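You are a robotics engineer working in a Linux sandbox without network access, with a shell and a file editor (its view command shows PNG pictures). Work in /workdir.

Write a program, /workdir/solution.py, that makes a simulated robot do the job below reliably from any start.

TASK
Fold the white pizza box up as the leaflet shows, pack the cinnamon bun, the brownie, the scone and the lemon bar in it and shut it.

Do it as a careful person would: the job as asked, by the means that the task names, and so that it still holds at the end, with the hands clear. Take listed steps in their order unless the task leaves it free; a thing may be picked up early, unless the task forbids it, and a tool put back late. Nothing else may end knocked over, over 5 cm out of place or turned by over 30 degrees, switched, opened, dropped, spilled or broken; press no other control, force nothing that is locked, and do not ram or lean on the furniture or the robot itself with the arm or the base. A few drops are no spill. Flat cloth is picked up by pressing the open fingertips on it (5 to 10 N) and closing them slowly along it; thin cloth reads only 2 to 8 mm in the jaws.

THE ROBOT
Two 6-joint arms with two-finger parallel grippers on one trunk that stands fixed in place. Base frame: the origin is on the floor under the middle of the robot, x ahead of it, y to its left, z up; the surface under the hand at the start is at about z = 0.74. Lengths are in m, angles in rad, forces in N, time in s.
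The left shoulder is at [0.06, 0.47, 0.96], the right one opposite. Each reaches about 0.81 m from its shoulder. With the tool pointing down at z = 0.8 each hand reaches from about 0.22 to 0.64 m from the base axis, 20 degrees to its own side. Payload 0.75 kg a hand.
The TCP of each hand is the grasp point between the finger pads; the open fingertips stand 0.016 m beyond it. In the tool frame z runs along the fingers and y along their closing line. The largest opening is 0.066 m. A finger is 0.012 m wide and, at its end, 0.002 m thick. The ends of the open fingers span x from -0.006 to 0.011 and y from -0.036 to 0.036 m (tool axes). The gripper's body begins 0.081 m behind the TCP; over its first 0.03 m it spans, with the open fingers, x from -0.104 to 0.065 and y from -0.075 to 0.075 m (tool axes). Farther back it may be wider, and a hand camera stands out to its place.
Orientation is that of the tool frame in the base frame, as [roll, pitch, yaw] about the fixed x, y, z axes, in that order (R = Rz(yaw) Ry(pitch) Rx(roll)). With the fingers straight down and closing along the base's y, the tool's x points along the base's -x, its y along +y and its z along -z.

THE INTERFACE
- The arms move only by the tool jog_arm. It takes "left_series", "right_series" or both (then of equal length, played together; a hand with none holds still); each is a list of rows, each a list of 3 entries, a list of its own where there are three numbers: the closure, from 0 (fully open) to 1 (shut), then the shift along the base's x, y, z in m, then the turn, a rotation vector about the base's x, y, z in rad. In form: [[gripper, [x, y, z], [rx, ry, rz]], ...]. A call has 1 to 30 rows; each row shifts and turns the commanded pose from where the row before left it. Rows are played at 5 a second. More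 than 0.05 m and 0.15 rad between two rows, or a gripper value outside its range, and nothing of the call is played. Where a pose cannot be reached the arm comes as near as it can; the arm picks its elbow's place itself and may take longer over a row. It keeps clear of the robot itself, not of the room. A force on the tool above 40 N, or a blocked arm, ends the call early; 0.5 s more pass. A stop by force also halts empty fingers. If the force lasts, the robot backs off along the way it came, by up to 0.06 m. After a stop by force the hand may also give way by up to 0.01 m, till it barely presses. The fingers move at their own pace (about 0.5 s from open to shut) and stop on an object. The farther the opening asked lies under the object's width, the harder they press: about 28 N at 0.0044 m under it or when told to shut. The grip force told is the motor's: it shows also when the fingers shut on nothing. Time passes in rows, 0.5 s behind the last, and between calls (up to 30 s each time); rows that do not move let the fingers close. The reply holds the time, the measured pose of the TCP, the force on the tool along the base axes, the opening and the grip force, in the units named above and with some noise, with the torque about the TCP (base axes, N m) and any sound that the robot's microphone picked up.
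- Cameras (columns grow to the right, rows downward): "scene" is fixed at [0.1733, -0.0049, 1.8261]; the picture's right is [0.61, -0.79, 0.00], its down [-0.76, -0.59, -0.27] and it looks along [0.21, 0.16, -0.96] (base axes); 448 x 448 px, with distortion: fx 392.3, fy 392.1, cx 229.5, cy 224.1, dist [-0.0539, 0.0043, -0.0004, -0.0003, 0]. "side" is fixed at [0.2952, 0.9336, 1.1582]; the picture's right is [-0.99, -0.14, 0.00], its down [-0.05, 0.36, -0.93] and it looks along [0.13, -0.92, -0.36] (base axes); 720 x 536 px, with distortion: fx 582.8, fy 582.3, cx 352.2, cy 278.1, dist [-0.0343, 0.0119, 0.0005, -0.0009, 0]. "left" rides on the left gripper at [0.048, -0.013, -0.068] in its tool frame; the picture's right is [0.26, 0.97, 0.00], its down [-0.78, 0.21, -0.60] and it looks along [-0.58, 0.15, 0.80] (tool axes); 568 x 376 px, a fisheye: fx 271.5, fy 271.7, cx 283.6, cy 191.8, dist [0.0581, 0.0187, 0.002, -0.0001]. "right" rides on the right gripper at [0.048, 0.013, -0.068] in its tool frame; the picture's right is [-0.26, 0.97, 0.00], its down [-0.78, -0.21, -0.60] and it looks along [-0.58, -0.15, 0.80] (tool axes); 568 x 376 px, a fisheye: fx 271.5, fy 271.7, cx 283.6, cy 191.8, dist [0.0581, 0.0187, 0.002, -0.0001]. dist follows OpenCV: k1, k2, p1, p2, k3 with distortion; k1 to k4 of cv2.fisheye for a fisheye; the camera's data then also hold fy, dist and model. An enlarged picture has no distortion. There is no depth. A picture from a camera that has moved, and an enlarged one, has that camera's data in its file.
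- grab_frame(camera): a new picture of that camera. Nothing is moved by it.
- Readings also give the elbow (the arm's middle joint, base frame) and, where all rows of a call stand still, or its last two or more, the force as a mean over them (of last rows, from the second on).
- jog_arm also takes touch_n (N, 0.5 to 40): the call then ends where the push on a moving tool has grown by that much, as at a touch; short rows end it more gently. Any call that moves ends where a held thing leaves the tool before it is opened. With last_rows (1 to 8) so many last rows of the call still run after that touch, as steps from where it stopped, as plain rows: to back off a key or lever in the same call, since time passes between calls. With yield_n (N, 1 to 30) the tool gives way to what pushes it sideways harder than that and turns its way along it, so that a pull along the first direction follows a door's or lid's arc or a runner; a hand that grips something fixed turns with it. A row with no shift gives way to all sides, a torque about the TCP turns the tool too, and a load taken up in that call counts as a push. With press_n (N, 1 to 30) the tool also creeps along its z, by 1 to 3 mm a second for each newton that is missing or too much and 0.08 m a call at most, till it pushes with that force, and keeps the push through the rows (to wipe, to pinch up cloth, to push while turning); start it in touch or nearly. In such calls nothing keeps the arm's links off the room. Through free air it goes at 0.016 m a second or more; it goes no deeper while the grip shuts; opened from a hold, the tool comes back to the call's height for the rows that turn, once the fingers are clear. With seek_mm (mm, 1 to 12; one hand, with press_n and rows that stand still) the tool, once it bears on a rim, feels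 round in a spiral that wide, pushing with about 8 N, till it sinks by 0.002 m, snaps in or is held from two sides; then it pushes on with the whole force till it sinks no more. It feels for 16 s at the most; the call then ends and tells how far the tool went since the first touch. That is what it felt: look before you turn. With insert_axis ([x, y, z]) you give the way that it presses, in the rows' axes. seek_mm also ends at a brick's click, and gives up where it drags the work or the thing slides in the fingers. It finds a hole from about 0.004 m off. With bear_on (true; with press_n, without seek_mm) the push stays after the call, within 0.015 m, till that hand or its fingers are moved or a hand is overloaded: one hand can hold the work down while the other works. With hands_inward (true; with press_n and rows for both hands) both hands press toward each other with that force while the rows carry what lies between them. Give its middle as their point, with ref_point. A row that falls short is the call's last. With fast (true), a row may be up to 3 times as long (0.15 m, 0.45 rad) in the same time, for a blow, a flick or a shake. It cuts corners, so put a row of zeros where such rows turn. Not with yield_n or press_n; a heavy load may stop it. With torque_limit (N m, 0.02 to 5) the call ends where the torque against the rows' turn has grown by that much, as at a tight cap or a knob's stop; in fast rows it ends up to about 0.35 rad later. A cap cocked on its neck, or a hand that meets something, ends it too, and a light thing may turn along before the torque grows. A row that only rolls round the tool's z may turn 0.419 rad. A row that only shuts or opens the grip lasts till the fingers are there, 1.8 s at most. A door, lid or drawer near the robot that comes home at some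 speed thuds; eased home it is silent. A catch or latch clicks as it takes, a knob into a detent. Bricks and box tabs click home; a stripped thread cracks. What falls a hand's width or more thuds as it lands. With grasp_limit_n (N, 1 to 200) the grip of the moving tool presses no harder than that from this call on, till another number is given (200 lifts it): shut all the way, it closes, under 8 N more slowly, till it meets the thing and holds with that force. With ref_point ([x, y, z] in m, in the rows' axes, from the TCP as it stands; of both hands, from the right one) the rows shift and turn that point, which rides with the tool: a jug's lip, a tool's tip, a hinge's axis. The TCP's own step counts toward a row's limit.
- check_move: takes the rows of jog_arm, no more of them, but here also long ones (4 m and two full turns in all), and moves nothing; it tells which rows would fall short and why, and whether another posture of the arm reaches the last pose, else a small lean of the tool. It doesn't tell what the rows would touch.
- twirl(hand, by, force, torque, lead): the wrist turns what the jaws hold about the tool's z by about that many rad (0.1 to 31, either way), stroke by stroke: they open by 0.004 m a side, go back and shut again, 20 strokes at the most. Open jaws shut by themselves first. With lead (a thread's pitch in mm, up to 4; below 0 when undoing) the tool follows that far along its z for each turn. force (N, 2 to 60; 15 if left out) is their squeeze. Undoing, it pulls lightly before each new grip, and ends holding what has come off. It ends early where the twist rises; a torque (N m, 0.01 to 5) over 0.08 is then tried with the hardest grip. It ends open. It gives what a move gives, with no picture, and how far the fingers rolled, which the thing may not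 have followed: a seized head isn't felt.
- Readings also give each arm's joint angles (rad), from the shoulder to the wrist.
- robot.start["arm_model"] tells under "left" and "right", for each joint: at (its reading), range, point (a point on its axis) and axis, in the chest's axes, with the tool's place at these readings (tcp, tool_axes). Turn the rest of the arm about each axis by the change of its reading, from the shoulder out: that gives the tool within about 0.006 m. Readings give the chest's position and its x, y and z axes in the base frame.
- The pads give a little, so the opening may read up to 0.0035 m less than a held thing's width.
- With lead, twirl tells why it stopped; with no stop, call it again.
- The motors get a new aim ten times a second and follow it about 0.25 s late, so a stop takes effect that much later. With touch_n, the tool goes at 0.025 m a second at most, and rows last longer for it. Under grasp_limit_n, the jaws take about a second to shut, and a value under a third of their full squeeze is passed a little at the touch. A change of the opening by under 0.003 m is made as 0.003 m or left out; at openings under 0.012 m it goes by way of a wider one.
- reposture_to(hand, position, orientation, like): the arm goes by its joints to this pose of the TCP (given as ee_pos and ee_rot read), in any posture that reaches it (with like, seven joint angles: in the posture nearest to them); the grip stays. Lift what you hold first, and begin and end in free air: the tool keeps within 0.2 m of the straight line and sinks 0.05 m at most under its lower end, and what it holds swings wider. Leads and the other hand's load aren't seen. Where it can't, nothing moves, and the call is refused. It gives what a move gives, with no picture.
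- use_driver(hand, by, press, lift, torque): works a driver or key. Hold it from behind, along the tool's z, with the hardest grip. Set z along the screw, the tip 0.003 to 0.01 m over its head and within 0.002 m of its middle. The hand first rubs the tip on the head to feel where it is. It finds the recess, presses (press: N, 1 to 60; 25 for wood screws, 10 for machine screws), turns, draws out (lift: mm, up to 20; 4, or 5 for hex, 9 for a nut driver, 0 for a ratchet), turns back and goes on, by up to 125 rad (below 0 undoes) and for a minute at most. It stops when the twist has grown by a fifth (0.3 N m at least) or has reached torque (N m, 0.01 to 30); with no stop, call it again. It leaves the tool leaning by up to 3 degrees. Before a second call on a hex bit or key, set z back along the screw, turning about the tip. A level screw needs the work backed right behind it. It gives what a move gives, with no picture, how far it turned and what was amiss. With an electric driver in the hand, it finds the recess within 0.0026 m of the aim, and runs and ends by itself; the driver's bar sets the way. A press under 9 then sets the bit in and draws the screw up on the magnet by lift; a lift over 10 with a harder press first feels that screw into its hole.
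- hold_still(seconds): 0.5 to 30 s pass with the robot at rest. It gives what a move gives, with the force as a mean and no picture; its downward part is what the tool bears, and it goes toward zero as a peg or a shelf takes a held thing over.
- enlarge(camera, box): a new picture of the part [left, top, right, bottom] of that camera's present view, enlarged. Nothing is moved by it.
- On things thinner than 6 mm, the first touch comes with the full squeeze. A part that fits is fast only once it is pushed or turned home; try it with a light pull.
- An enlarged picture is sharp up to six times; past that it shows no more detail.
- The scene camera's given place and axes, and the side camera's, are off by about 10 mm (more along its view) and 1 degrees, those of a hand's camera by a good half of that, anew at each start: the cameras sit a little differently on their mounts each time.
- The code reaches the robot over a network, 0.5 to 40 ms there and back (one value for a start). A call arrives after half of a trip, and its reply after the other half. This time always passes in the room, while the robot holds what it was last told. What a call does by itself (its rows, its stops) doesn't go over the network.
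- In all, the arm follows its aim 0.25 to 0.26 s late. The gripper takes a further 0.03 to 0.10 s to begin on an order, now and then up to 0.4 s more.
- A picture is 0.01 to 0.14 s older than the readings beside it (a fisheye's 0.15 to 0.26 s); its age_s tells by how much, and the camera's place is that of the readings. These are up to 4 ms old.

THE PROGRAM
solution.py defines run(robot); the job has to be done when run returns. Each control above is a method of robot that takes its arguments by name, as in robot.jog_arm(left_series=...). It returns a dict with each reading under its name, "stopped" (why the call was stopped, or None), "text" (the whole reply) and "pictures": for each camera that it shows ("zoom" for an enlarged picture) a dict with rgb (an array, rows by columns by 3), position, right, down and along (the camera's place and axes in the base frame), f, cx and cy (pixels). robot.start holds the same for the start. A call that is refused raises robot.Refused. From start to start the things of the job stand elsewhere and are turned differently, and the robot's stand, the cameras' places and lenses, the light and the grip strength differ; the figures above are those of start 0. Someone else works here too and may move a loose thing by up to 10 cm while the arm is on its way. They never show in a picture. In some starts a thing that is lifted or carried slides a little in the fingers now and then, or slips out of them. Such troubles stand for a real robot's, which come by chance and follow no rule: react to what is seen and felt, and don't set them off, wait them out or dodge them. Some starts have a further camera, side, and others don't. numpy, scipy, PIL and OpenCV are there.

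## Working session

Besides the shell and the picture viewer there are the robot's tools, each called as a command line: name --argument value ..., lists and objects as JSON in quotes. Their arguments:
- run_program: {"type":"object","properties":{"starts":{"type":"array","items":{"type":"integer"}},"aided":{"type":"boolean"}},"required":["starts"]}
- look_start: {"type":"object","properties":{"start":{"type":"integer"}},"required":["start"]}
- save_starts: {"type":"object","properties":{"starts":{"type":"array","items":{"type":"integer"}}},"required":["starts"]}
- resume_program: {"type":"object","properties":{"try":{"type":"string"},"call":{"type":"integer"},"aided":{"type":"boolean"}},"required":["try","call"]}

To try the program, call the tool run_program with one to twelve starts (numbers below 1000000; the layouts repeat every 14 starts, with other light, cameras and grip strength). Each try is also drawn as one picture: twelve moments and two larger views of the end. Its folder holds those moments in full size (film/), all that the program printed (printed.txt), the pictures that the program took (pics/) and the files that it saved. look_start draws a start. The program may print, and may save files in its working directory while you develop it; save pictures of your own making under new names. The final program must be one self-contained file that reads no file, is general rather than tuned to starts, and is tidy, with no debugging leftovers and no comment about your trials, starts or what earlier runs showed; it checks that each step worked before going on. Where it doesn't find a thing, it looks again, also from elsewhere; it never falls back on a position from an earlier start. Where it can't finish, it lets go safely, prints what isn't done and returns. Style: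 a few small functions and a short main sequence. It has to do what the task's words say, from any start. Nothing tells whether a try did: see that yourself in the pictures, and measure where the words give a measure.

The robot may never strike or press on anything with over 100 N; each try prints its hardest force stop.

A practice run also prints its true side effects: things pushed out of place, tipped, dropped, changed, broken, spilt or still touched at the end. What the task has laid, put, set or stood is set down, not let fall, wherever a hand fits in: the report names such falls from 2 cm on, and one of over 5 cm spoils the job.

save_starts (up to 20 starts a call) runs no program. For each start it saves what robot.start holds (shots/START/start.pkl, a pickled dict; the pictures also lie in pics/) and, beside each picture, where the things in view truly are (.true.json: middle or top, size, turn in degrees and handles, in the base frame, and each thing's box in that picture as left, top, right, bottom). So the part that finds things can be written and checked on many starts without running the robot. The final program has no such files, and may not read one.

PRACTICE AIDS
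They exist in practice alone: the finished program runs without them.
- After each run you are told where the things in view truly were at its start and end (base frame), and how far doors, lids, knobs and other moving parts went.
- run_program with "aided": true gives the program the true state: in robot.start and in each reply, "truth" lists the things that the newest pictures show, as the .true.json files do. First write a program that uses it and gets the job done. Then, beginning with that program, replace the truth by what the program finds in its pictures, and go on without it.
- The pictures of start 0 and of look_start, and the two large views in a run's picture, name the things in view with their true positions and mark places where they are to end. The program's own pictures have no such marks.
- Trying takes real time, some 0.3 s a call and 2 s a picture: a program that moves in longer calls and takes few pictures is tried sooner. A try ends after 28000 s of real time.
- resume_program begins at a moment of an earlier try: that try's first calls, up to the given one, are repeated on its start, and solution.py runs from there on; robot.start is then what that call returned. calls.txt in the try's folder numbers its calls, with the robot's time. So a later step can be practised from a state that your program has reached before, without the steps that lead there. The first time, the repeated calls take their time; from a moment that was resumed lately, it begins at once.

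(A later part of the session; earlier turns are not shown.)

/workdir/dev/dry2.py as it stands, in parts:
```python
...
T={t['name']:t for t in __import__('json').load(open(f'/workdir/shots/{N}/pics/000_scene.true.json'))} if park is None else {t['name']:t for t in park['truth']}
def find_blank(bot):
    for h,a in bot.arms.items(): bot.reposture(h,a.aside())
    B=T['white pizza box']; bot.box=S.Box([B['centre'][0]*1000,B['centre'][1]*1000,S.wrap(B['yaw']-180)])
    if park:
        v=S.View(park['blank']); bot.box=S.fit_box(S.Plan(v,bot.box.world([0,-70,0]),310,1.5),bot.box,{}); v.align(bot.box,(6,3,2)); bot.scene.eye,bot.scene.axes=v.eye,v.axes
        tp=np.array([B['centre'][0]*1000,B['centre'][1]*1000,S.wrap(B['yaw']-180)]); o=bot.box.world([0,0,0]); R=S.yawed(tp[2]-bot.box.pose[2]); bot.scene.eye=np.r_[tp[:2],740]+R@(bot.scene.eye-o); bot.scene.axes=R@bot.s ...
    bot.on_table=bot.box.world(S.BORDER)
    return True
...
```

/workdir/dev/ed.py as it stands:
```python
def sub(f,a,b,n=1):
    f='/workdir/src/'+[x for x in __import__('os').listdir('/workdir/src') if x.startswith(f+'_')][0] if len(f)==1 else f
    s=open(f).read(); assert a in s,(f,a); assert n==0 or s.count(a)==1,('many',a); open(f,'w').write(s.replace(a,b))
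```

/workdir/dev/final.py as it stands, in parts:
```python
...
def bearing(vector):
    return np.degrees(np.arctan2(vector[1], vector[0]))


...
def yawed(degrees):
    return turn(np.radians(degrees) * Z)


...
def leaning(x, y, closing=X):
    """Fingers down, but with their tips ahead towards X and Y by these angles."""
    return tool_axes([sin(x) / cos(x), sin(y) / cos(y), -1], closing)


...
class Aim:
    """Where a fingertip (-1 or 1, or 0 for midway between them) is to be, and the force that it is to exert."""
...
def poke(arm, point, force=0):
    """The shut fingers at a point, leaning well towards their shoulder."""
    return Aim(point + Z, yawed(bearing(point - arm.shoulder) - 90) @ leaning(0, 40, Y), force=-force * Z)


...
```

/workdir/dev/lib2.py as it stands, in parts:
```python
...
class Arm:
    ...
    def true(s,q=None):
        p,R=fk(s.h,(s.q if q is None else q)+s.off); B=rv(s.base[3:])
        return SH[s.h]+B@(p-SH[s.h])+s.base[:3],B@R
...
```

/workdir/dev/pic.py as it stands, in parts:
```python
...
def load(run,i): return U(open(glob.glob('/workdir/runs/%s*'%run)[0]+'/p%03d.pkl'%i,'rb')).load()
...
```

```bash
cd /workdir && cat src/g_end.py; cat dev/dry2.py; cat dev/build.py
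```

```text
# ---------------------------------------------------------------- packing and shutting

def packed_before(bot, pastry):
    return [bot.box.world([*other.spot, 20]) for other in PASTRIES[:PASTRIES.index(pastry)]]


def locate(bot, pastry, *areas):
    """The pastry's foot and yaw, from the first of these areas (centre, half width) in which it shows."""
    packed = packed_before(bot, pastry)
    for centre, half in areas:
        view = bot.scene_view(np.r_[centre[:2], TABLE], 2 * half + 120)
        score, foot, _ = find_pastry(view, pastry, centre, half, BOARD, taken=packed)
        if score > pastry.sure:
            on_board = np.abs(bot.board.local(foot)[:2]).max() < BOARD_HALF
            return find_pastry(view, pastry, foot, 20, BOARD if on_board else CARD, 1, packed)[1:]
    raise Failed(f'the {pastry.name} is not to be seen')


def choose_hold(bot, pastry, foot, yaw):
    """The hand's axes over the pastry, its axes in the box's frame over the pastry's spot, and the width held."""
    def drawback(hold):
        twist, width = hold
        tips = foot + np.outer((-1, 1), yawed(facing + twist) @ X) * (width / 2 + 8)
        room = [np.abs(np.abs(bot.box.local(tips)[:, :2]).max(1) - 77)]
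        room += [np.linalg.norm((tips - other)[:, :2], axis=1) - 27 for other in packed_before(bot, pastry)]
        return width + abs(twist) / 10 - 10 * min(np.min(room), 7)

    facing = bearing(foot - bot.left.shoulder) + 90
    twists = wrap(np.array([90, 0]) + yaw - facing, 180) if pastry.period else (0, -25, 25, -50, 50)
    for twist, width in sorted(zip(twists, [pastry.width] + [pastry.length] * 4), key=drawback):
        for lean in (15, 20, 25, 30, 35):
            here, there = (yawed(angle) @ leaning(0, -lean) for angle in (facing + twist, 90 * (width > pastry.width)))
            if bot.left.reaches(Aim(foot + 6 * (yawed(facing - 90) @ X), here), bot.aim(np.r_[pastry.spot, 0] + 6 * X, there)):
                return here, there, width
    raise Failed(f'the {pastry.name} is out of reach')


def pack(bot, pastry):
    """Carry the pastry to its spot with a light grip, and set it down there."""
    def pick(height, opening=0):
        return Aim(foot + height * Z, axes, opening)

    def put(height, opening=0):
        return bot.aim((*pastry.spot, CARD + height), axes_in_box, opening)

    bot.look({'back': (0, 70)})
    leave_at(bot, PACKING_PLACE)
    foot, yaw = locate(bot, pastry, (bot.board.pose, 110), (bot.box.pose, 50), ((bot.box.pose + bot.board.pose) / 2, 330))
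    axes, axes_in_box, width = choose_hold(bot, pastry, foot, yaw)
    wide = min(width + 18, FULL_OPENING)
    bot.swing(left=pick(80, wide))
    bot.go(left=[pick(50, wide), pick(36, wide)])
    score, seen, _ = find_pastry(bot.hand_view('left')[0], pastry, foot, 25, foot[2] - TABLE, 1)
    onward, across, _ = (seen - foot) @ axes
    if score < 0.35 or abs(onward) > 15 or abs(across) > 12:
        raise Failed(f'the {pastry.name} is not under the hand')
    foot = foot + across * axes[:, 1]
    bot.go(left=[pick(height, wide) for height in (36, 25, 9)])
    bot.go(grip=4, left=[pick(9)] * 8)
    if abs(bot.left.opening + 4 - width) > 10:
        raise Failed(f'the {pastry.name} is not in the fingers')
    try:
        bot.go(150, carrying=True, left=[pick(72), put(82)])
        if bot.follow() > 6:
            bot.go(150, carrying=True, left=put(82))
        bot.go(100, carrying=True, left=put(30))
        bot.go(40, carrying=True, left=put(11))
    except Failed:
        if bot.left.opening > width / 2:
            bot.rise('left')
            bot.go(80, left=[pick(72), pick(11)])
        raise
    bot.go(left=[put(11, width + 7)] * 3 + [put(82, width + 7)])
    bot.step_aside('left')
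    bot.look()
    foot, _ = locate(bot, pastry, (bot.box.pose, 50))
    return np.abs(bot.box.local(foot)[:2] - pastry.spot).max() < 15


def shut(bot):
    """Swing the lid down, tuck its flap in behind the front wall and press it home."""
    def lid(sweep, push=0, along=75, off=0):
        return behind_lid(bot.box, sweep, along, off, push)

    def rim(y, z, lean, force=(0, 0)):
        return bot.aim((0, y, z), leaning(0, -lean, -X), 50, force=(0, *force))

    def edge(flap, push=0, off=0):
        _, y, z = bot.box.altered(flap=flap).on('flap', [0, -325.8, 0])
        return rim(y + 5 + off, z + np.interp(flap, (15, 50), (2, -13)), 18, (-push, 0))

    leave_at(bot, SHUTTING_PLACE)
    start, flap = bot.angle('back') + 0.7 * bot.angle('lid'), min(bot.angle('flap'), 60)
    bot.swing(left=rim(75, 90, 45), right=lid(start, 0, 200, 35))
    bot.confirm()
    bot.go(grip=200, left=[rim(75, 57, 45), rim(75, 53, 45, (0, -6))], right=lid(start, 0, 128, 25))
    up = [lid(sweep, 0, 128) for sweep in np.linspace(start, max(start, 85), 4)]
    bot.go(120, right=up + [lid(95, 0, 100), lid(103, 1, 80), lid(110, 1), lid(120, 2)])
    bot.go(40, right=[lid(sweep, 2.5) for sweep in (128, 136, 144, 150)])
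    bot.go(left=[rim(78, 60, 45), rim(120, 65, 40), rim(122, 88, 18)])
    bot.go(40, right=lid(157, 2.5))
    bot.follow(back=90, lid=67, flap=flap)
    bot.go(60, left=[edge(flap, 0, 14), edge(flap), edge((flap + 70) / 2)])
    bot.go(30, left=[edge(70, 1), edge(85, 3), edge(100, 4.5)], right=[lid(157, push) for push in (3, 3.5, 4)])
    bot.wait(1)
    bot.follow(flap=98)
    bot.go(25, left=rim(73, 54, 20, (-4.5, 0)), right=lid(159, 4))
    bot.wait(1)
    bot.go(15, left=rim(74, 54, 24, (-4.5, 0)), right=[lid(164, 8), lid(170, 10)])
    bot.wait(1)
    bot.go(60, left=[rim(95, 62, 26), rim(92, 100, 35)], right=lid(170, 5))
    bot.follow(lid=83, flap=85)
    bot.go(60, left=[rim(60, 95, 40), rim(60, 70, 40, (0, -2)), rim(60, 53, 40, (0, -7))], right=[lid(170, 5)] * 2 + [lid(177, 2)])
    bot.wait(5)
    bot.go(right=[bot.right.aim.moved(0), bot.right.aim.moved([0, -40, 80])])
    bot.wait(3)
    bot.go(left=[rim(60, 62, 40), rim(110, 120, 32)])
    bot.step_aside(*HANDS)
    bot.look({'lid': (45, 100), 'back': (40, 93), 'flap': (0, 90)}, 30, back=87, lid=93)
    return bot.angle('lid') + bot.angle('back') > 168


def return_board(bot):
    """If the board was pushed away, push the shut box off its place and the board back."""
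    def astray():
        bot.board = find_board(bot.scene_view(), bot.board)
        return (bot.board_home.pose - bot.board.pose) * [1, 1, 0]

    def clear_after(distance):
        return np.abs(bot.board_home.local(bot.box.world(85 * SQUARE - distance * Y))[:, :2]).max(1).min() > BOARD_HALF

    if not bot.board_home:
        return True
    distance = next(filter(clear_after, range(0, 200, 10)), 0)
    if distance:
        front = [poke(bot.left, bot.box.world([0, 84 + y, z])) for y, z in ((20, 90), (20, 20), (-distance, 20), (20 - distance, 25))]
        bot.swing(left=front[0])
        bot.go(50, left=front[1:])
        bot.rise('left', height=110)
        bot.step_aside('left')
        bot.box.pose = np.r_[bot.box.world(-distance * Y)[:2], bot.box.pose[2]]
        bot.look(slack=30)
    push_board(bot, bot.left, board_pushing(bot, astray()))
    bot.step_aside('left')
    bot.board.pose[:2] = bot.board_home.pose[:2]
    return np.linalg.norm(astray()) < 30


# ---------------------------------------------------------------- the job

def let_go(bot):
    """Set the tray down, open the fingers a little, draw the hands back and clear the view."""
    if bot.box.tip:
        bot.go(left=tipping(bot, 0))
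    for hand in HANDS[::-1]:
        arm = bot.arms[hand]
        loose = replace(arm.aim.moved(0), opening=max(arm.aim.opening, min(arm.opening + 14, FULL_OPENING)))
        back = loose.moved(-60 * loose.axes[:, 2])
        way = [loose, back, back.moved(max(0, TABLE + 130 - back.point[2]) * Z)]
        bot.go(**{hand: [arm.aim] + [goal for goal in way if arm.reaches(goal)]})
        bot.step_aside(hand)


def place_blank(bot):
    """Slide the blank to where both hands reach it best, and feel the table's height there."""
    if not (survey(bot) and make_room(bot)):
        return False
    slide(bot, FLAT_PLACE.goal(bot))
    slide_to(bot, FLAT_PLACE, 6)
    return np.linalg.norm((bot.box.pose - FLAT_PLACE.goal(bot)) * (1, 1, 2)) < 35


JOB = [('find the blank', find_blank), ('slide the blank into reach', place_blank), ('calibrate the arms', calibrate),
       ('place the blank', place_blank),
       *[(f'fold the {named("side", side)} wall', fold_side, side) for side in (NEAR, FAR)],
       *[(f'fold the {named("ear", side, end)}', fold_ear, side, end) for end in (BACK, FRONT) for side in (FAR, NEAR)],
       ('raise the front wall', raise_front), ('roll the front wall over', roll_front), ('raise the back wall', raise_back),
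       *[(f'turn the {named("wing", side)} in', twist_wing, side) for side in (FAR, NEAR)], ('turn the flap in', twist_flap),
       *[(f'crease the {named("wing", side)}', crease_wing, side) for side in (FAR, NEAR)], ('stand the lid up', stand_lid),
       *[(f'pack the {pastry.name}', pack, pastry) for pastry in PASTRIES], ('shut the lid', shut),
       ('put the board back', return_board)]


def succeeds(bot, what, step, *arguments):
    for _ in range(3):
        try:
            if step(bot, *arguments):
                return True
            print(f'Could not {what} yet.')
        except (Failed, bot.robot.Refused) as trouble:
            print(f'Could not {what}: {trouble}.')
            let_go(bot)
            bot.follow()
    return False


def run(robot):
    bot = Bot(robot)
    for done, job in enumerate(JOB):
        if not succeeds(bot, *job):
            let_go(bot)
            print('Not done:', '; '.join(what for what, *_ in JOB[done:]))
            return
    print('The box is folded, packed and shut.')
import sys,pickle,glob; sys.path.append('/workdir/dev')
import numpy as np, cv2, final as S, clear as C
from scipy.spatial import cKDTree
np.set_printoptions(linewidth=220,suppress=True,precision=1)
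N=int(sys.argv[1]); verbose=len(sys.argv)>2
start=pickle.load(open(f'/workdir/shots/{N}/start.pkl','rb')); park=pickle.load(open(glob.glob(f'/workdir/runs/056_start{14+N}/parked.pkl')[0],'rb')) if N<12 else None
class Robot:
    class Refused(Exception): pass
    start=start
W={}; rows=[0]; Q={'left':[],'right':[]}
def parts(a,q=None,op=None):
    q=a.wanted if q is None else q; p,R=a.tool(q); return C.parts(a.name,p/1000,R,(a.aim.opening if op is None else op)/1000,q)
def call(s,control,**k):
    if control=='reposture_to': s.arms[k['hand']].joints=np.delete(k['like'],2)*s.arms[k['hand']].signs
    if control=='hold_still': rows[0]+=5*k['seconds']
    if control=='jog_arm':
        rows[0]+=len(k.get('left_series') or k['right_series'])+3
        for a in s.arms.values(): a.joints=a.wanted; a.opening=max(a.aim.opening,W['w'][1]-4 if W.get('food') else 8.5)
    return dict(stopped=None,text='')
S.Arms.call=call
_play=S.Arms.play
def play(s,steps,grip=None,carrying=False):
    now={h:(a.wanted,a.aim) for h,a in s.arms.items()}
    for k,st in enumerate(steps):
        for h,(q,g) in st.items():
            if np.abs(q-now[h][0]).max()>0.5: print('   JUMP',h,now[h][0],q)
        now.update(st); A={h:parts(s.arms[h],q,g.opening) for h,(q,g) in now.items()}
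        line=sys._getframe(1)
        while line.f_code.co_name in('go','swing','rise','step_aside'): line=line.f_back
        for h in st:
            d,n=C.static(A[h]); W[h[0]]=min(W.get(h[0],(9,'')),(d,n+':%d'%line.f_lineno)); Q[h].append(now[h][0])
            for a,P in A[h].items():
                for n,d in things(P*1000): W[n]=min(W.get(n,(9,'')),(d/1000,'%s:%s/%s:%d'%(h[0],a,n,line.f_lineno)))
            if sys._getframe(1).f_code.co_name=='swing':
                for name,(R,t) in s.box.frames().items():
                    poly=S.PANELS[name][3].astype('f4')
                    for a,P in A[h].items():
                        L=(s.box.local(P*1000)-t)@R; dz=np.abs(L[:,2]-1.5)-1.5; m=(dz<15)&(L[:,:2]>poly.min(0)-15).all(1)&(L[:,:2]<poly.max(0)+15).all(1)
                        if m.any():
                            dp=np.array([-cv2.pointPolygonTest(poly,(float(x),float(y)),True) for x,y in L[m,:2]]); key='sw%s%d'%(h[0],line.f_lineno)
                            W[key]=min(W.get(key,(9,'')),(np.hypot(np.maximum(dp,0),np.maximum(dz[m],0)).min()/1000,key+':'+a+'/'+name))
        if k%2==0 and np.linalg.norm(s.left.tool(now['left'][0])[0]-s.right.tool(now['right'][0])[0])<400:
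            d,n=C.handhand(A['left'],A['right']); W['hh']=min(W.get('hh',(9,'')),(d,n+':%d'%line.f_lineno))
    _play(s,steps,grip)
    for b in S.boxes_towards(last[0],s.box.pose) if last else []:
        P=np.concatenate([s.box.altered(b.pose).world(np.c_[(o+np.linspace(0,1,20)[:,None,None]*(np.roll(o,-1,0)-o)).reshape(-1,2),np.zeros(20*len(o))]@R.T+t) for name,(R,t) in s.box.frames().items() for o in [S.PANELS[name][3]]])
        for n,d in things(P): W['c'+n]=min(W.get('c'+n,(9,'')),(d/1000+0.01,'card/%s(-10)'%n))
    last[:]=[s.box.altered()]
last=[]
LEAF={8:((774,-278),(412,-489)),9:((612,-199),(396,-559)),10:((619,-273),(312,-560)),12:((645,-135),(485,-529))}
def things(P):
    out=[]
    if N in LEAF:
        a,b=np.array(LEAF[N],float); u=np.r_[S.unit(b-a),0]; n=np.array([-u[1],u[0],0]); up=n*.454+S.Z*.891; L=(P-[*a,740])@np.c_[u,up,np.cross(u,up)]
        sg=np.sign(np.cross(u,up)@-n); off=np.hypot(np.maximum(np.abs(L[:,0]-210)-210,0),np.maximum(L[:,1]-297,0)); out.append(('leaflet',np.where(off>0,np.hypot(off,L[:,2]),sg*L[:,2]).min()))
    for n,t in T.items():
        if 'pizza' in n or 'leaflet' in n or n in placed or n==W.get('food',(0,0,0))[-1]: continue
        L=np.abs((P-1000*np.array(t['centre']))@S.yawed(t['yaw']))-500*np.array(t['size']); L[:,2]=P[:,2]-1000*t['centre'][2]-500*t['size'][2]
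        out.append((n[:5],np.where(L.max(1)<0,L.max(1),np.linalg.norm(np.maximum(L,0),axis=1)).min()))
    return out
S.Arms.play=play
def look(s,ranges={},slack=20,**e): s.box=s.box.altered(**e); return 0
S.Bot.look=look
def scene_view(s,centre=None,size=0):
    v=S.View(park['scene'] if centre is None else park['food']); v.eye,v.axes=s.scene.eye,s.scene.axes; return v
S.Bot.scene_view=scene_view
T={t['name']:t for t in __import__('json').load(open(f'/workdir/shots/{N}/pics/000_scene.true.json'))} if park is None else {t['name']:t for t in park['truth']}
def find_blank(bot):
    for h,a in bot.arms.items(): bot.reposture(h,a.aside())
    B=T['white pizza box']; bot.box=S.Box([B['centre'][0]*1000,B['centre'][1]*1000,S.wrap(B['yaw']-180)])
    if park:
        v=S.View(park['blank']); bot.box=S.fit_box(S.Plan(v,bot.box.world([0,-70,0]),310,1.5),bot.box,{}); v.align(bot.box,(6,3,2)); bot.scene.eye,bot.scene.axes=v.eye,v.axes
        tp=np.array([B['centre'][0]*1000,B['centre'][1]*1000,S.wrap(B['yaw']-180)]); o=bot.box.world([0,0,0]); R=S.yawed(tp[2]-bot.box.pose[2]); bot.scene.eye=np.r_[tp[:2],740]+R@(bot.scene.eye-o); bot.scene.axes=R@bot.scene.axes; bot.box=S.Box(tp)
    bot.on_table=bot.box.world(S.BORDER)
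    return True
def calibrate(bot):
    for hand,arm in bot.arms.items():
        p=start['pictures'][hand]; v=S.View(p); a0=S.Arm(hand,start); t,R=a0.tool(a0.joints); e,Ax=R.T@(v.eye-t),R.T@v.axes; out=[]
        for point,lx,ly,cl in S.SHOTS[hand]:
            g=bot.aim(point,S.leaning(lx,ly,S.yawed(cl)@S.X),66)
            if not arm.reaches(g): out.append('-'); continue
            bot.swing(**{hand:g}); v.eye,v.axes=g.tcp()+g.axes@e,g.axes@Ax; px=v.project(bot.box.world(S.BORDER))
            m=(px>5).all(1)&(px<[563,300]).all(1); n=S.BORDER_NORMALS[m]; out.append('%d/%d'%(m.sum(),np.linalg.eigvalsh(n.T@n)[1]))
        bot.step_aside(hand); print('  ',hand,*out)
    return True
placed={}
def locate(bot,p):
    t=T[p.name]; return placed.get(p.name,np.r_[np.array(t['centre'][:2])*1000,750]),t['yaw']
def pack(bot,p):
    f,y=locate(bot,p); n=[0]; W['food']=(9,p.name)
    def loc(b,p_,*areas):
        n[0]+=1; return (f,y) if n[0]==1 else (b.box.world([*p.spot,3]),0)
    S.locate=loc; S.Bot.hand_view=lambda s,h:(None,None); S.find_pastry=lambda *a:(1,f,y); h=S.choose_hold(bot,p,f,y); W['w']=(9,h[2]); print('   hold',p.name,'lean %.0f'%np.degrees(np.arccos(-h[0][2,2])),h[2]); ok=S.pack(bot,p); placed[p.name]=f; return ok
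S.find_pastries=lambda bot:{p.name:(1,*locate(bot,p)) for p in S.PASTRIES}
_survey=S.survey
def survey(bot):
    if bot.map is None:
        _survey(bot); plan,room,ft=bot.map; im=np.clip(plan.take(plan.view.rgb)[...,::-1],0,255).astype('u1').copy(); im[np.abs(room)<5]=(0,0,255); im[np.abs(ft)<5]=(0,255,255)
        for pl,col in ((S.FLAT_PLACE,(255,0,0)),(S.FRONT_PLACE,(0,160,0)),(S.LID_PLACE,(0,0,0)),(S.PACKING_PLACE,(255,0,255)),(S.SHUTTING_PLACE,(255,255,0))):
            b=S.Box(pl.goal(bot)); print('   place',b.pose,pl.drawback(bot,b.pose[None]),end=''); cv2.polylines(im,[plan.project(b.world(np.c_[pl.outline,np.zeros(len(pl.outline))])).astype('i4')],True,col)
        print()
        cv2.imwrite(f'/workdir/tmp/room{N}.png',np.ascontiguousarray(im.transpose(1,0,2)[::-1,::-1][40:290]))
    else: bot.step_aside(*S.HANDS)
    return True
S.survey=survey
_push=S.push_board
def push_board(bot,arm,way):
    sh=way[-1]-way[0]; sh=sh*(1-35/np.linalg.norm(sh)); names=['bun board']+[p.name for p in S.PASTRIES]; keep={n:T.pop(n) for n in names if n in T}
    _push(bot,arm,way); print('   push',way[0],way[-1])
    if arm.name=='right':
        im=park['scene']['rgb']=np.array(park['scene']['rgb']); px=bot.scene.project(bot.board.world(100*S.SQUARE)); c=bot.scene.project(np.array([600,-130,740.])).astype(int)
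        cv2.fillConvexPoly(im,px.astype('i4'),im[c[1],c[0]].tolist()); bot.map=None
    for n,t in keep.items(): T[n]=dict(t,centre=list(np.array(t['centre'])+sh/1000))
S.push_board=push_board
S.find_board=lambda view,near:S.Frame([*(1000*np.array(T['bun board']['centre'][:2])),T['bun board']['yaw']])
_slide=S.slide
def slide(bot,goal):
    _slide(bot,goal)
    if verbose: print('   slid to',bot.box.pose)
S.slide=slide
bot=S.Bot(Robot); seen=set()
for what,step,*args in S.JOB:
    step={'find_blank':find_blank,'calibrate':calibrate,'pack':pack}.get(step.__name__,step); W.clear(); r0=rows[0]
    for q in Q.values(): q.clear()
    try: ok=step(bot,*args)
    except S.Failed as e:
        import traceback; tb=traceback.extract_tb(e.__traceback__); ok='FAILED %s @%s'%(e,[(f.name,f.lineno) for f in tb[1:3]])
    bad=[ '%d:%s'%(v[0]*1000,v[1]) for k,v in W.items() if v[0]<(0.012 if k[:2]=='sw' else 0.015)]
    bad=[b for b in bad if b not in seen]; seen.update(bad)
    if verbose or ok is not True and ok is not np.True_ or bad: print('%-26s'%what[:26],ok,bot.box.pose,'%ds'%((rows[0]-r0)/5),*bad,*(['%s el%.2f p%.2f r%.1f..%.1f'%(h[0],np.array(q)[:,2].min(),np.array(q)[:,4].min(),np.array(q)[:,5].min(),np.array(q)[:,5].max()) for h,q in Q.items() if q] if verbose else []))
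    if isinstance(ok,str) and not verbose: break
print('total',rows[0]/5)
"""build.py clean | dev [STATE.pkl] [stop=N]"""
import sys,glob
src=''.join(open(f).read() for f in sorted(glob.glob('/workdir/src/[a-z]_*.py'))).rstrip('\n')+'\n'
open('/workdir/dev/final.py','w').write(src)
if sys.argv[1]=='dev':
    opt=dict(a.split('=',1) for a in sys.argv[2:])
    src+='\n\nOPT = %r\n'%opt+open('/workdir/dev/suffix.py').read()
if sys.argv[1]!='only': open('/workdir/solution.py','w').write(src)
compile(src,'solution.py','exec')
```

```bash
cd /workdir && cat > tmp/e1.py <<'EOF'
import sys; sys.path.append('/workdir/dev')
from ed import sub
sub('f','''    """The shut fingers at a point, leaning well towards their shoulder."""
    return Aim(point + Z, yawed(bearing(point - arm.shoulder) - 90) @ leaning(0, 40, Y), force=-force * Z)''',
'''    """The shut fingers at a point. The farther it is, the more they lean towards their shoulder."""
    lean = np.interp(np.linalg.norm((point - arm.shoulder)[:2]), (520, 720), (20, 40))
    return Aim(point + Z, yawed(bearing(point - arm.shoulder) - 90) @ leaning(0, lean, Y), force=-force * Z)''')
EOF
python3 tmp/e1.py && python3 dev/build.py only && time python3 dev/dry2.py 10 v
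```

```text
find the blank             True [ 370. -252.  -65.] 0s
   place [428. -80.  -4.] [41.6]   place [416. -47.  -6.] [61.1]   place [ 369. -102.  -13.] [81.4]   place [366. -36.   1.] [61.2]   place [366. -84.   6.] [53.6]
   push [432.  -84.9 740. ] [536.2  68.  740. ]
   place [400. -96.  -4.] [1.8]   place [392. -87.  -1.] [0.7]   place [389. -38. -13.] [2.3]   place [390.   4.  -1.] [0.3]   place [398. -24.  -4.] [2.1]
   slid to [400. -96. -65.]
   slid to [400. -96. -40.]
   slid to [400. -96. -15.]
   slid to [400. -96.  -4.]
slide the blank into reach True [400. -96.  -4.] 65s 11:l:f+/cinna:948 l el0.63 p0.33 r-0.8..1.5 r el0.75 p0.38 r1.6..2.5
   left 324/117 206/61 150/49 267/82 289/83 240/94 149/56 242/102 144/49 144/21
   right 158/25 148/23 205/58 160/51 142/63 161/24 146/48 264/104 252/104 212/54
calibrate the arms         True [400. -96.  -4.] 74s l el1.21 p0.74 r-1.7..2.0 r el1.16 p0.48 r-3.0..2.7
   slid to [400. -96.  -4.]
place the blank            True [400. -96.  -4.] 10s l el1.49 p0.67 r1.2..1.4 r el1.64 p0.64 r1.7..2.2
fold the near side wall    True [400. -96.  -4.] 32s 2:rail/platform:1079 l el1.13 p0.69 r1.2..1.4 r el1.65 p0.50 r1.7..2.8
fold the far side wall     True [400. -96.  -4.] 44s l el1.08 p0.51 r1.1..1.9 r el0.95 p0.93 r0.6..2.1
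fold the far back ear      True [400. -96.  -4.] 34s l el1.22 p0.64 r1.3..1.4 r el1.37 p0.74 r1.7..2.2
fold the near back ear     True [400. -96.  -4.] 34s l el1.22 p0.64 r1.3..1.4 r el1.83 p0.43 r1.7..2.4
   slid to [392. -87.  -1.]
fold the far front ear     True [392. -87.  -1.] 42s l el0.84 p0.59 r1.0..1.4 r el1.62 p0.64 r1.7..2.2
fold the near front ear    True [392. -87.  -1.] 33s l el1.45 p0.37 r1.0..1.4 r el1.63 p0.65 r1.7..2.2
raise the front wall       True [392. -87.  -1.] 36s 12:f-/fish:1163 l el1.26 p0.56 r-0.7..1.4 r el1.63 p0.50 r1.7..2.7
roll the front wall over   True [392. -87.  -1.] 41s 13:f-/fish:1177 l el0.71 p0.44 r-1.1..1.4 r el1.66 p0.56 r1.6..2.1
raise the back wall        True [389. -38. -13.] 38s l el0.98 p0.57 r-1.1..1.3 r el1.73 p0.68 r-1.3..1.7
turn the far wing in       True [389. -38. -13.] 20s l el1.42 p0.73 r-0.7..-0.7 r el1.45 p0.65 r1.7..2.8
turn the near wing in      True [389. -38. -13.] 34s l el1.49 p0.54 r-0.6..-0.5 r el1.80 p0.67 r-0.8..1.7
turn the flap in           True [389. -38. -13.] 22s 0:swr1311:f+/flap l el1.31 p0.61 r-0.8..-0.6 r el2.04 p0.47 r0.3..1.7
   JUMP right [ 0.6  0.4  2.1 -0.8  0.3 -0.2] [ 0.6  0.5  2.2 -1.4  0.3  0.4]
crease the far wing        True [405. -70.  -2.] 35s l el1.08 p0.88 r-1.1..-0.8 r el1.56 p0.32 r-1.1..1.7
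crease the near wing       True [405. -70.  -2.] 31s r el1.58 p0.61 r-1.2..1.7
stand the lid up           True [389. -38. -13.] 29s l el1.08 p0.64 r-1.1..-0.6 r el1.81 p0.56 r-1.4..1.7
   hold cinnamon bun lean 25 54
pack the cinnamon bun      True [390.   4.  -1.] 30s l el0.76 p0.70 r-1.1..1.4
   hold lemon bar lean 25 56
pack the lemon bar         True [390.   4.  -1.] 21s l el0.72 p0.84 r-1.2..1.4
   hold brownie lean 15 48
pack the brownie           True [390.   4.  -1.] 19s l el1.20 p0.76 r-0.2..1.4
   hold scone lean 15 49
pack the scone             True [390.   4.  -1.] 19s l el1.17 p0.80 r0.0..1.4
shut the lid               True [398. -24.  -4.] 66s l el1.33 p0.66 r-2.1..1.4 r el1.28 p0.65 r-0.9..1.7Traceback (most recent call last):
  File "/workdir/dev/dry2.py", line 125, in <module>
    try: ok=step(bot,*args)
            ~~~~^^^^^^^^^^^
  File "/workdir/dev/final.py", line 1519, in return_board
    push_board(bot, bot.left, board_pushing(bot, astray()))
                                                 ~~~~~~^^
  File "/workdir/dev/final.py", line 1502, in astray
    bot.board = find_board(bot.scene_view(), bot.board)
                ~~~~~~~~~~^^^^^^^^^^^^^^^^^^^^^^^^^^^^^
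  File "/workdir/dev/dry2.py", line 115, in <lambda>
    S.find_board=lambda view,near:S.Frame([*(1000*np.array(T['bun board']['centre'][:2])),T['bun board']['yaw']])
                                                           ~^^^^^^^^^^^^^
KeyError: 'bun board'

real	0m54.342s
user	0m52.380s
sys	0m0.241s
```

```bash
cd /workdir && python3 - <<'EOF'
import pickle,glob,json
p=pickle.load(open(glob.glob('/workdir/runs/056_start24/parked.pkl')[0],'rb'))
for t in p['truth']: print(t['name'],t['centre'],t['size'],t.get('yaw'))
for t in json.load(open('/workdir/shots/10/pics/000_scene.true.json')): print(t['name'],t['centre'],t['size'],t.get('yaw'))
EOF
```

```text
white pizza box [0.37, -0.252, 0.741] [0.153, 0.163, 0.003] 115.0
cinnamon bun [0.512, -0.048, 0.762] [0.054, 0.054, 0.025] -34.0Traceback (most recent call last):
  File "<stdin>", line 3, in <module>
KeyError: 'centre'
```

```bash
cd /workdir && python3 - <<'EOF'
import pickle,glob,json
p=pickle.load(open(glob.glob('/workdir/runs/056_start24/parked.pkl')[0],'rb'))
for t in p['truth']: print(t)
for t in json.load(open('/workdir/shots/10/pics/000_scene.true.json')): print(t)
EOF
```

```text
{'name': 'white pizza box', 'centre': [0.37, -0.252, 0.741], 'size': [0.153, 0.163, 0.003], 'yaw': 115.0, 'tilt': 0, 'foot_top_z': [0.74, 0.743]}
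{'name': 'cinnamon bun', 'centre': [0.512, -0.048, 0.762], 'size': [0.054, 0.054, 0.025], 'yaw': -34.0, 'tilt': 0, 'foot_top_z': [0.75, 0.775]}
{'name': 'white pizza box inside', 'top': [0.368, -0.252, 0.743], 'size': [0.126, 0.126], 'yaw': 115.0}
{'name': 'brownie', 'centre': [0.44, 0.004, 0.761], 'size': [0.048, 0.048, 0.023], 'yaw': -28.0, 'tilt': 0, 'foot_top_z': [0.75, 0.772]}
{'name': 'scone', 'centre': [0.49, 0.081, 0.763], 'size': [0.049, 0.049, 0.027], 'yaw': -14.0, 'tilt': 0, 'foot_top_z': [0.75, 0.777]}
{'name': 'lemon bar', 'centre': [0.563, 0.03, 0.76], 'size': [0.056, 0.038, 0.019], 'yaw': 51.0, 'tilt': 0, 'foot_top_z': [0.75, 0.769]}
{'name': 'white pizza box left lid wing', 'centre': [0.216, -0.425, 0.741], 'handles': [[0.212, -0.443, 0.741]], 'moves': 'turns', 'axis': [-0.91, -0.42, 0.0], 'pivot': [0.211, -0.405, 0.741], 'now': 0.0, 'shut_open': [90.0, 0.0]}
{'name': 'white pizza box left back ear', 'centre': [0.316, -0.389, 0.741], 'handles': [[0.292, -0.389, 0.741]], 'moves': 'turns', 'axis': [-0.42, 0.91, 0.0], 'pivot': [0.342, -0.378, 0.741], 'now': 0.0, 'shut_open': [90.0, 0.0]}
{'name': 'white pizza box lid', 'centre': [0.18, -0.34, 0.741], 'moves': 'turns', 'axis': [-0.42, 0.91, 0.0], 'pivot': [0.25, -0.308, 0.741], 'now': 0.0, 'shut_open': [90.0, 0.0]}
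{'name': 'white pizza box lid flap', 'centre': [0.092, -0.381, 0.741], 'handles': [[0.079, -0.387, 0.741]], 'moves': 'turns', 'axis': [-0.42, 0.91, 0.0], 'pivot': [0.111, -0.372, 0.741], 'now': 0.0, 'shut_open': [90.0, 0.0]}
{'name': 'white pizza box back wall', 'centre': [0.273, -0.297, 0.741], 'moves': 'turns', 'axis': [-0.42, 0.91, 0.0], 'pivot': [0.296, -0.286, 0.741], 'now': -0.0, 'shut_open': [90.0, 0.0]}
{'name': 'white pizza box right lid wing', 'centre': [0.138, -0.258, 0.741], 'handles': [[0.121, -0.25, 0.741]], 'moves': 'turns', 'axis': [0.91, 0.42, 0.0], 'pivot': [0.15, -0.275, 0.741], 'now': 0.0, 'shut_open': [90.0, 0.0]}
{'name': 'box leaflet', 'centre': [0.531, -0.487, 0.873], 'size': [0.42, 0.193, 0.265], 'yaw': -137.0, 'tilt': 0, 'foot_top_z': [0.74, 1.005]}
{'name': 'white pizza box left side', 'centre': [0.413, -0.344, 0.741], 'moves': 'turns', 'axis': [-0.91, -0.42, 0.0], 'pivot': [0.402, -0.321, 0.741], 'now': -0.0, 'shut_open': [90.0, 0.0]}
{'name': 'white pizza box right back ear', 'centre': [0.23, -0.204, 0.741], 'handles': [[0.212, -0.217, 0.741]], 'moves': 'turns', 'axis': [-0.42, 0.91, 0.0], 'pivot': [0.255, -0.192, 0.741], 'now': 0.0, 'shut_open': [90.0, 0.0]}
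time_s
things
```

```bash
cd /workdir && python3 - <<'EOF'
import pickle,glob,json
for n in range(14):
    try:
        j=json.load(open(f'/workdir/shots/{n}/pics/000_scene.true.json'))
    except Exception as e: print(n,e); continue
    print(n,[(t['name'],t.get('centre'),t.get('size'),t.get('yaw')) for t in j['things'] if 'pizza' not in t['name'] and t['name'] not in('cinnamon bun','brownie','scone','lemon bar','box leaflet')])
for f in sorted(glob.glob('/workdir/runs/056_start*/parked.pkl')):
    p=pickle.load(open(f,'rb')); print(f,[(t['name'],t.get('centre'),t.get('size'),t.get('yaw')) for t in p['truth'] if 'pizza' not in t['name'] and t['name'] not in('cinnamon bun','brownie','scone','lemon bar','box leaflet')])
EOF
cat tmp/mv.py; grep -l -i "board" runs/*/printed.txt | head; ls runs | tail -12
```

```text
0 []
1 []
2 [('bun board', [0.331, 0.36, 0.745], [0.17, 0.18, 0.01], -90.0), ('towel', [0.518, 0.535, 0.756], None, None)]
3 [('bun board', [0.437, 0.28, 0.745], [0.17, 0.18, 0.01], -91.0)]
4 [('bun board', [0.427, 0.279, 0.745], [0.17, 0.18, 0.01], -89.0)]
5 [('bun board', [0.419, 0.281, 0.745], [0.17, 0.18, 0.01], -81.0), ('towel', [0.618, 0.485, 0.756], None, None)]
6 [('bun board', [0.376, 0.308, 0.745], [0.17, 0.18, 0.01], 4.0)]
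7 [('bun board', [0.435, 0.298, 0.745], [0.17, 0.18, 0.01], -93.0)]
8 [('bun board', [0.583, 0.088, 0.745], [0.17, 0.18, 0.01], 148.0)]
9 []
10 [('bun board', [0.501, 0.016, 0.745], [0.17, 0.18, 0.01], 146.0)]
11 [('bun board', [0.318, 0.409, 0.745], [0.17, 0.18, 0.01], 9.0)]
12 [('bun board', [0.533, 0.111, 0.745], [0.17, 0.18, 0.01], 30.0)]
13 [('bun board', [0.407, 0.312, 0.745], [0.17, 0.18, 0.01], -114.0)]
/workdir/runs/056_start14/parked.pkl [('bun board', [0.416, 0.315, 0.745], [0.17, 0.18, 0.01], -66.0)]
/workdir/runs/056_start15/parked.pkl [('bun board', [0.385, 0.333, 0.745], [0.17, 0.18, 0.01], -163.0)]
/workdir/runs/056_start16/parked.pkl [('bun board', [0.331, 0.36, 0.745], [0.17, 0.18, 0.01], -90.0), ('towel', [0.518, 0.535, 0.756], None, None)]
/workdir/runs/056_start17/parked.pkl [('bun board', [0.437, 0.28, 0.745], [0.17, 0.18, 0.01], -91.0)]
/workdir/runs/056_start18/parked.pkl [('bun board', [0.427, 0.279, 0.745], [0.17, 0.18, 0.01], -89.0)]
/workdir/runs/056_start19/parked.pkl [('bun board', [0.418, 0.281, 0.745], [0.17, 0.18, 0.01], -81.0)]
/workdir/runs/056_start20/parked.pkl [('bun board', [0.376, 0.308, 0.745], [0.17, 0.18, 0.01], 4.0)]
/workdir/runs/056_start21/parked.pkl [('bun board', [0.435, 0.298, 0.745], [0.17, 0.18, 0.01], -93.0)]
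/workdir/runs/056_start22/parked.pkl []
/workdir/runs/056_start23/parked.pkl []
/workdir/runs/056_start24/parked.pkl []
/workdir/runs/056_start25/parked.pkl [('bun board', [0.318, 0.409, 0.745], [0.17, 0.18, 0.01], 9.0)]
import sys,glob,re; sys.path.append('dev'); import pic,numpy as np
run=sys.argv[1]; last={}
for f in sorted(glob.glob(f'runs/{run}*/p[0-9]*.pkl')):
    i=int(f[-7:-4]); d=pic.load(run,i)
    for t in d['truth']:
        if 'leaflet' in t['name'] or 'board' in t['name']:
            v=np.r_[np.array(t['centre'][:2])*1000,t['yaw']]
            if t['name'] not in last or np.abs(v-last[t['name']]).max()>1.5: print(i,t['name'],v); last[t['name']]=v
runs/002_start1/printed.txt
064_start41
064_start42
065_start12
066_start22
066_start23
066_start26
067_start36
067_start45
067_start46
067_start47
067_start48
067_start49
```

```bash
cd /workdir && python3 - <<'EOF'
import sys; sys.path.append('/workdir/dev')
from ed import sub
sub('/workdir/dev/dry2.py',"def find_blank(bot):\n","if N==10: T['bun board']=dict(centre=[.501,.016,.745],size=[.17,.18,.01],yaw=146)\ndef find_blank(bot):\n")
EOF
(python3 dev/dry2.py 10 v | tail -8) & (python3 dev/dry2.py 9; python3 dev/dry2.py 3); wait
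```

```text
   place [ 400. -128.   -4.] [2.3]   place [ 376. -103.    2.] [4.3]   place [397. -62.  -9.] [0.3]   place [378.   4.   3.] [1.]   place [382. -28.  -1.] [2.4]
slide the blank into reach True [ 400. -128.   -4.] 11s 6:card/leaflet(-10)
   left 324/117 206/61 150/49 267/82 290/83 240/94 151/56 242/102 144/49 144/21
   right 158/25 148/23 199/54 159/49 140/62 160/24 147/48 262/103 248/104 212/54
fold the near side wall    True [ 400. -128.   -4.] 32s 2:rail/platform:1079
fold the far front ear     True [ 376. -103.    2.] 41s 14:l:f+/brown:1116
fold the near front ear    True [ 376. -103.    2.] 33s 4:rail/platform:1116
raise the front wall       True [ 376. -103.    2.] 36s 12:f-/fish:1163
roll the front wall over   True [ 376. -103.    2.] 41s 13:f-/fish:1177
turn the flap in           True [397. -62.  -9.] 23s 0:swr1311:f+/flap
   hold cinnamon bun lean 25 54
   hold lemon bar lean 25 56
   hold brownie lean 15 48
   hold scone lean 15 49
total 762.6
   hold brownie lean 15 48
pack the brownie           True [390.   4.  -1.] 19s 7:l:f+/bun b:1434 l el1.20 p0.76 r-0.2..1.4
   hold scone lean 15 49
pack the scone             True [390.   4.  -1.] 19s l el1.17 p0.80 r0.0..1.4
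shut the lid               True [398. -24.  -4.] 66s l el1.33 p0.66 r-2.1..1.4 r el1.28 p0.65 r-0.9..1.7
   push [654.9 241.5 740. ] [550.9  89.4 740. ]
put the board back         True [ 388.2 -163.7   -4. ] 37s l el1.22 p0.42 r1.4..1.6
total 856.4
   place [ 404. -132.    0.] [0.]   place [400. -75.   0.] [0.]   place [397. -70.  -5.] [0.]   place [390.  20.   0.] [0.]   place [390.  20.   0.] [0.]
slide the blank into reach True [ 404. -132.    4.] 12s 10:card/bun b(-10)
   left 324/117 207/61 151/49 267/82 289/83 242/95 149/56 242/102 144/49 144/21
   right 157/25 147/23 205/58 160/52 142/63 159/24 146/48 261/102 252/104 211/53
fold the near side wall    True [ 404. -132.    0.] 32s 8:rail/platform:1079
raise the front wall       True [400. -75.   0.] 36s 12:f-/fish:1163
roll the front wall over   True [400. -75.   0.] 41s 13:f-/fish:1177
turn the flap in           True [400. -75.   0.] 24s 0:swr1311:f+/flap
   JUMP right [ 0.5  0.4  2.1 -0.8  0.3 -0.3] [ 0.6  0.4  2.2 -1.5  0.3  0.4]
   JUMP right [ 0.6  0.4  2.2 -1.5  0.3  0.4] [ 0.6  0.5  2.2 -2.   0.4  1. ]
   hold cinnamon bun lean 25 54
pack the cinnamon bun      True [390.  20.   0.] 30s 7:l:f+/bun b:1434
   hold lemon bar lean 15 38
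   hold brownie lean 15 48
   hold scone lean 15 49
total 720.0
```

```bash
cd /workdir && python3 dev/build.py dev && cat dev/suffix.py
```

```text
import pickle, time, traceback, sys
np.set_printoptions(linewidth=220, suppress=True, precision=1)
_D = dict(calls=0, n=0, truth=[], clock=0, job='', pic=None, log=None)
_NAMES = {'right side': 'near side', 'left side': 'far side', 'right front ear': 'near front ear', 'right back ear': 'near back ear',
          'left front ear': 'far front ear', 'left back ear': 'far back ear', 'front wall': 'front', 'wall top': 'rim', 'inner wall': 'inner',
          'back wall': 'back', 'lid': 'lid', 'right lid wing': 'near wing', 'left lid wing': 'far wing', 'lid flap': 'flap'}
def _short(n): return ''.join(w[0] for w in n.split()).upper() if ' ' in n else n
def log(*a):
    if _D['log'] is None: _D['log'] = open('trace.txt', 'w')
    print(*a, file=_D['log'], flush=True)
class _P(pickle.Pickler):
    def persistent_id(s, o): return o.__name__ if isinstance(o, type) and globals().get(o.__name__) is o and o.__module__ == __name__ else None
class _U(pickle.Unpickler):
    def persistent_load(s, n): return globals()[n]
def _dump(o, name):
    with open(name, 'wb') as f: _P(f).dump(o)
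_call = Arms.call
def _mycall(s, control, **k):
    r = _call(s, control, **k); _D['calls'] += 1; _D['clock'] = r.get('clock', _D['clock'])
    f = sys._getframe(1)
    while f.f_code.co_name in ('play', 'go', 'swing', 'wait', 'rise', 'step_aside', 'scene_view', 'hand_view', 'go_on', '<listcomp>'): f = f.f_back
    where = '%s:%d' % (f.f_code.co_name, f.f_lineno)
    if control in ('grab_frame', 'enlarge'):
        _D['truth'] = r.get('truth') or []; _D['n'] += 1
        p = _D['pic'] = r['pictures']['zoom' if control == 'enlarge' else k['camera']]
        log('  pic', _D['n'], 'call', _D['calls'], k['camera'], where)
        _dump(dict(p=p, truth=_D['truth'], q={h: a.joints for h, a in s.arms.items()}, box=s.box, scene=(s.scene.eye, s.scene.axes)), 'p%03d.pkl' % _D['n'])
    else:
        B = yawed(s.box.pose[2]).T
        with open('log.pkl', 'ab') as out: pickle.dump(dict(call=_D['calls'], where=where, control=control, moved=[h for h in HANDS if h + '_series' in k], stopped=r['stopped'], clock=r['clock'],
            **{h: dict(q=a.joints, cmd=tuple(a.commanded), load=a.load, wanted=a.wanted, sent=a.sent, heading=a.heading, force=a.aim.force, errors=a.errors.copy()) for h, a in s.arms.items()}), out)
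        hs = [h for h in HANDS if control == 'hold_still' or h + '_series' in k or k.get('hand') == h]
        log('c%d %.0fs %s' % (_D['calls'], r['clock'], where), *['| %s e%s F%s o%.1f' % (h[0], (B @ s.arms[h].lag()).round().astype(int), (-B @ s.arms[h].load[:3]).round().astype(int), s.arms[h].opening) for h in hs])
    for l in r['text'].split('\n'):
        if l and not l.startswith(('clock', 'left_', 'right_', 'chest', 'left joints', 'right joints', 'stops so far', 'taken')) and 'of its own' not in l: log('  >>', l[:170])
    return r
Arms.call = _mycall
def _true():
    T = {t['name']: t for t in _D['truth']}; B = T.get('white pizza box')
    return T, (None if B is None else np.array([1000 * B['centre'][0], 1000 * B['centre'][1], wrap(B['yaw'] - 180)])), {_NAMES[n[16:]]: t['now'] for n, t in T.items() if n[16:] in _NAMES}
_fit = fit_box
def fit_box(plan, box, ranges, *a, **k):
    t = time.process_time(); out = _fit(plan, box, ranges, *a, **k); T, pose, ang = _true()
    im = np.clip(plan.take(plan.view.rgb)[..., ::-1], 0, 255).astype('u1').copy()
    for name, (R, sh) in out.frames().items():
        P = out.world(np.c_[PANELS[name][3], np.full(len(PANELS[name][3]), 1.5)] @ R.T + sh)
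        cv2.polylines(im, [np.round(16 * plan.project(P)).astype('i4')], True, (0, 0, 255), 1, cv2.LINE_AA, 4)
    cv2.imwrite('z%03d.png' % _D['n'], np.ascontiguousarray(im.transpose(1, 0, 2)[::-1, ::-1]))
    log('  L%d' % _D['n'], out.pose, 'moved', out.pose - box.pose, 'mis %.2f' % plan.mismatch(out), '' if pose is None else 'err %s' % (out.pose - pose), 'tip %.0f' % out.tip if out.tip else '',
        *['%s=%.0f/%s' % (_short(n), out.angle[n], '%.0f' % ang[n] if n in ang else '?') for n in PANELS if n in ranges or (n in ang and abs(ang[n] - out.angle[n]) > 5)], '%.1fs' % (time.process_time() - t))
    return out
_align = View.align
def _myalign(s, box, reaches):
    e, A = s.eye, s.axes; ok = _align(s, box, reaches); log('  align', ok, np.array(getattr(s, 'quality', 0)), s.eye - e, np.degrees(turn_vector(s.axes @ A.T))); return ok
View.align = _myalign
_fit_arms = fit_arms
def fit_arms(bot, shots):
    before = bot.box.pose.copy(); r = _fit_arms(bot, shots); log('  fit_arms %.2f' % r, len(shots), 'gauge', bot.box.pose - before)
    for h, a in bot.arms.items(): log('   ', h, a.errors * np.repeat([1000, 1000, 1, 1000, 1, 1000], 3))
    _dump([(a.name, g, v.eye, v.axes) for a, g, v in shots], 'shots.pkl')
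    return r
_find = find_pastry
def find_pastry(view, pastry, *a, **k):
    r = _find(view, pastry, *a, **k); t = _true()[0].get(pastry.name)
    log('  food', pastry.name, '%.2f' % r[0], r[1], r[2], *([] if t is None else ['err', r[1][:2] - 1000 * np.array(t['centre'][:2]), 'yaw', t['yaw'], 'tilt', t['tilt']])); return r
_succeeds = succeeds
def succeeds(bot, what, step, *arguments):
    k = [j[0] for j in JOB].index(what)
    if k < _D.get('first', 0): return True
    if k >= int(OPT.get('stop', 99)): raise StopIteration
    _dump(({n: v for n, v in vars(bot).items() if n != 'robot'}, k, _D['calls'], _D['n']), 'job%02d.state' % k)
    log('JOB', k, what, 'call', _D['calls'], '%.0fs' % _D['clock'])
    def traced(*a):
        try: ok = step(*a)
        except Exception as e:
            log('  !!', repr(e)); raise
        if not ok: log('  !! not yet')
        return ok
    return _succeeds(bot, what, traced, *arguments)
_Bot, _run = Bot, run
def run(robot):
    if 'state' in OPT:
        state, _D['first'], _D['calls'], _D['n'] = _U(open(OPT['state'], 'rb')).load()
        def init(s, robot): vars(s).update(state, robot=robot)
        Bot.__init__ = init
    try: _run(robot)
    except StopIteration: print('stopped as asked')
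    except Exception: print(traceback.format_exc()[-1500:])
```

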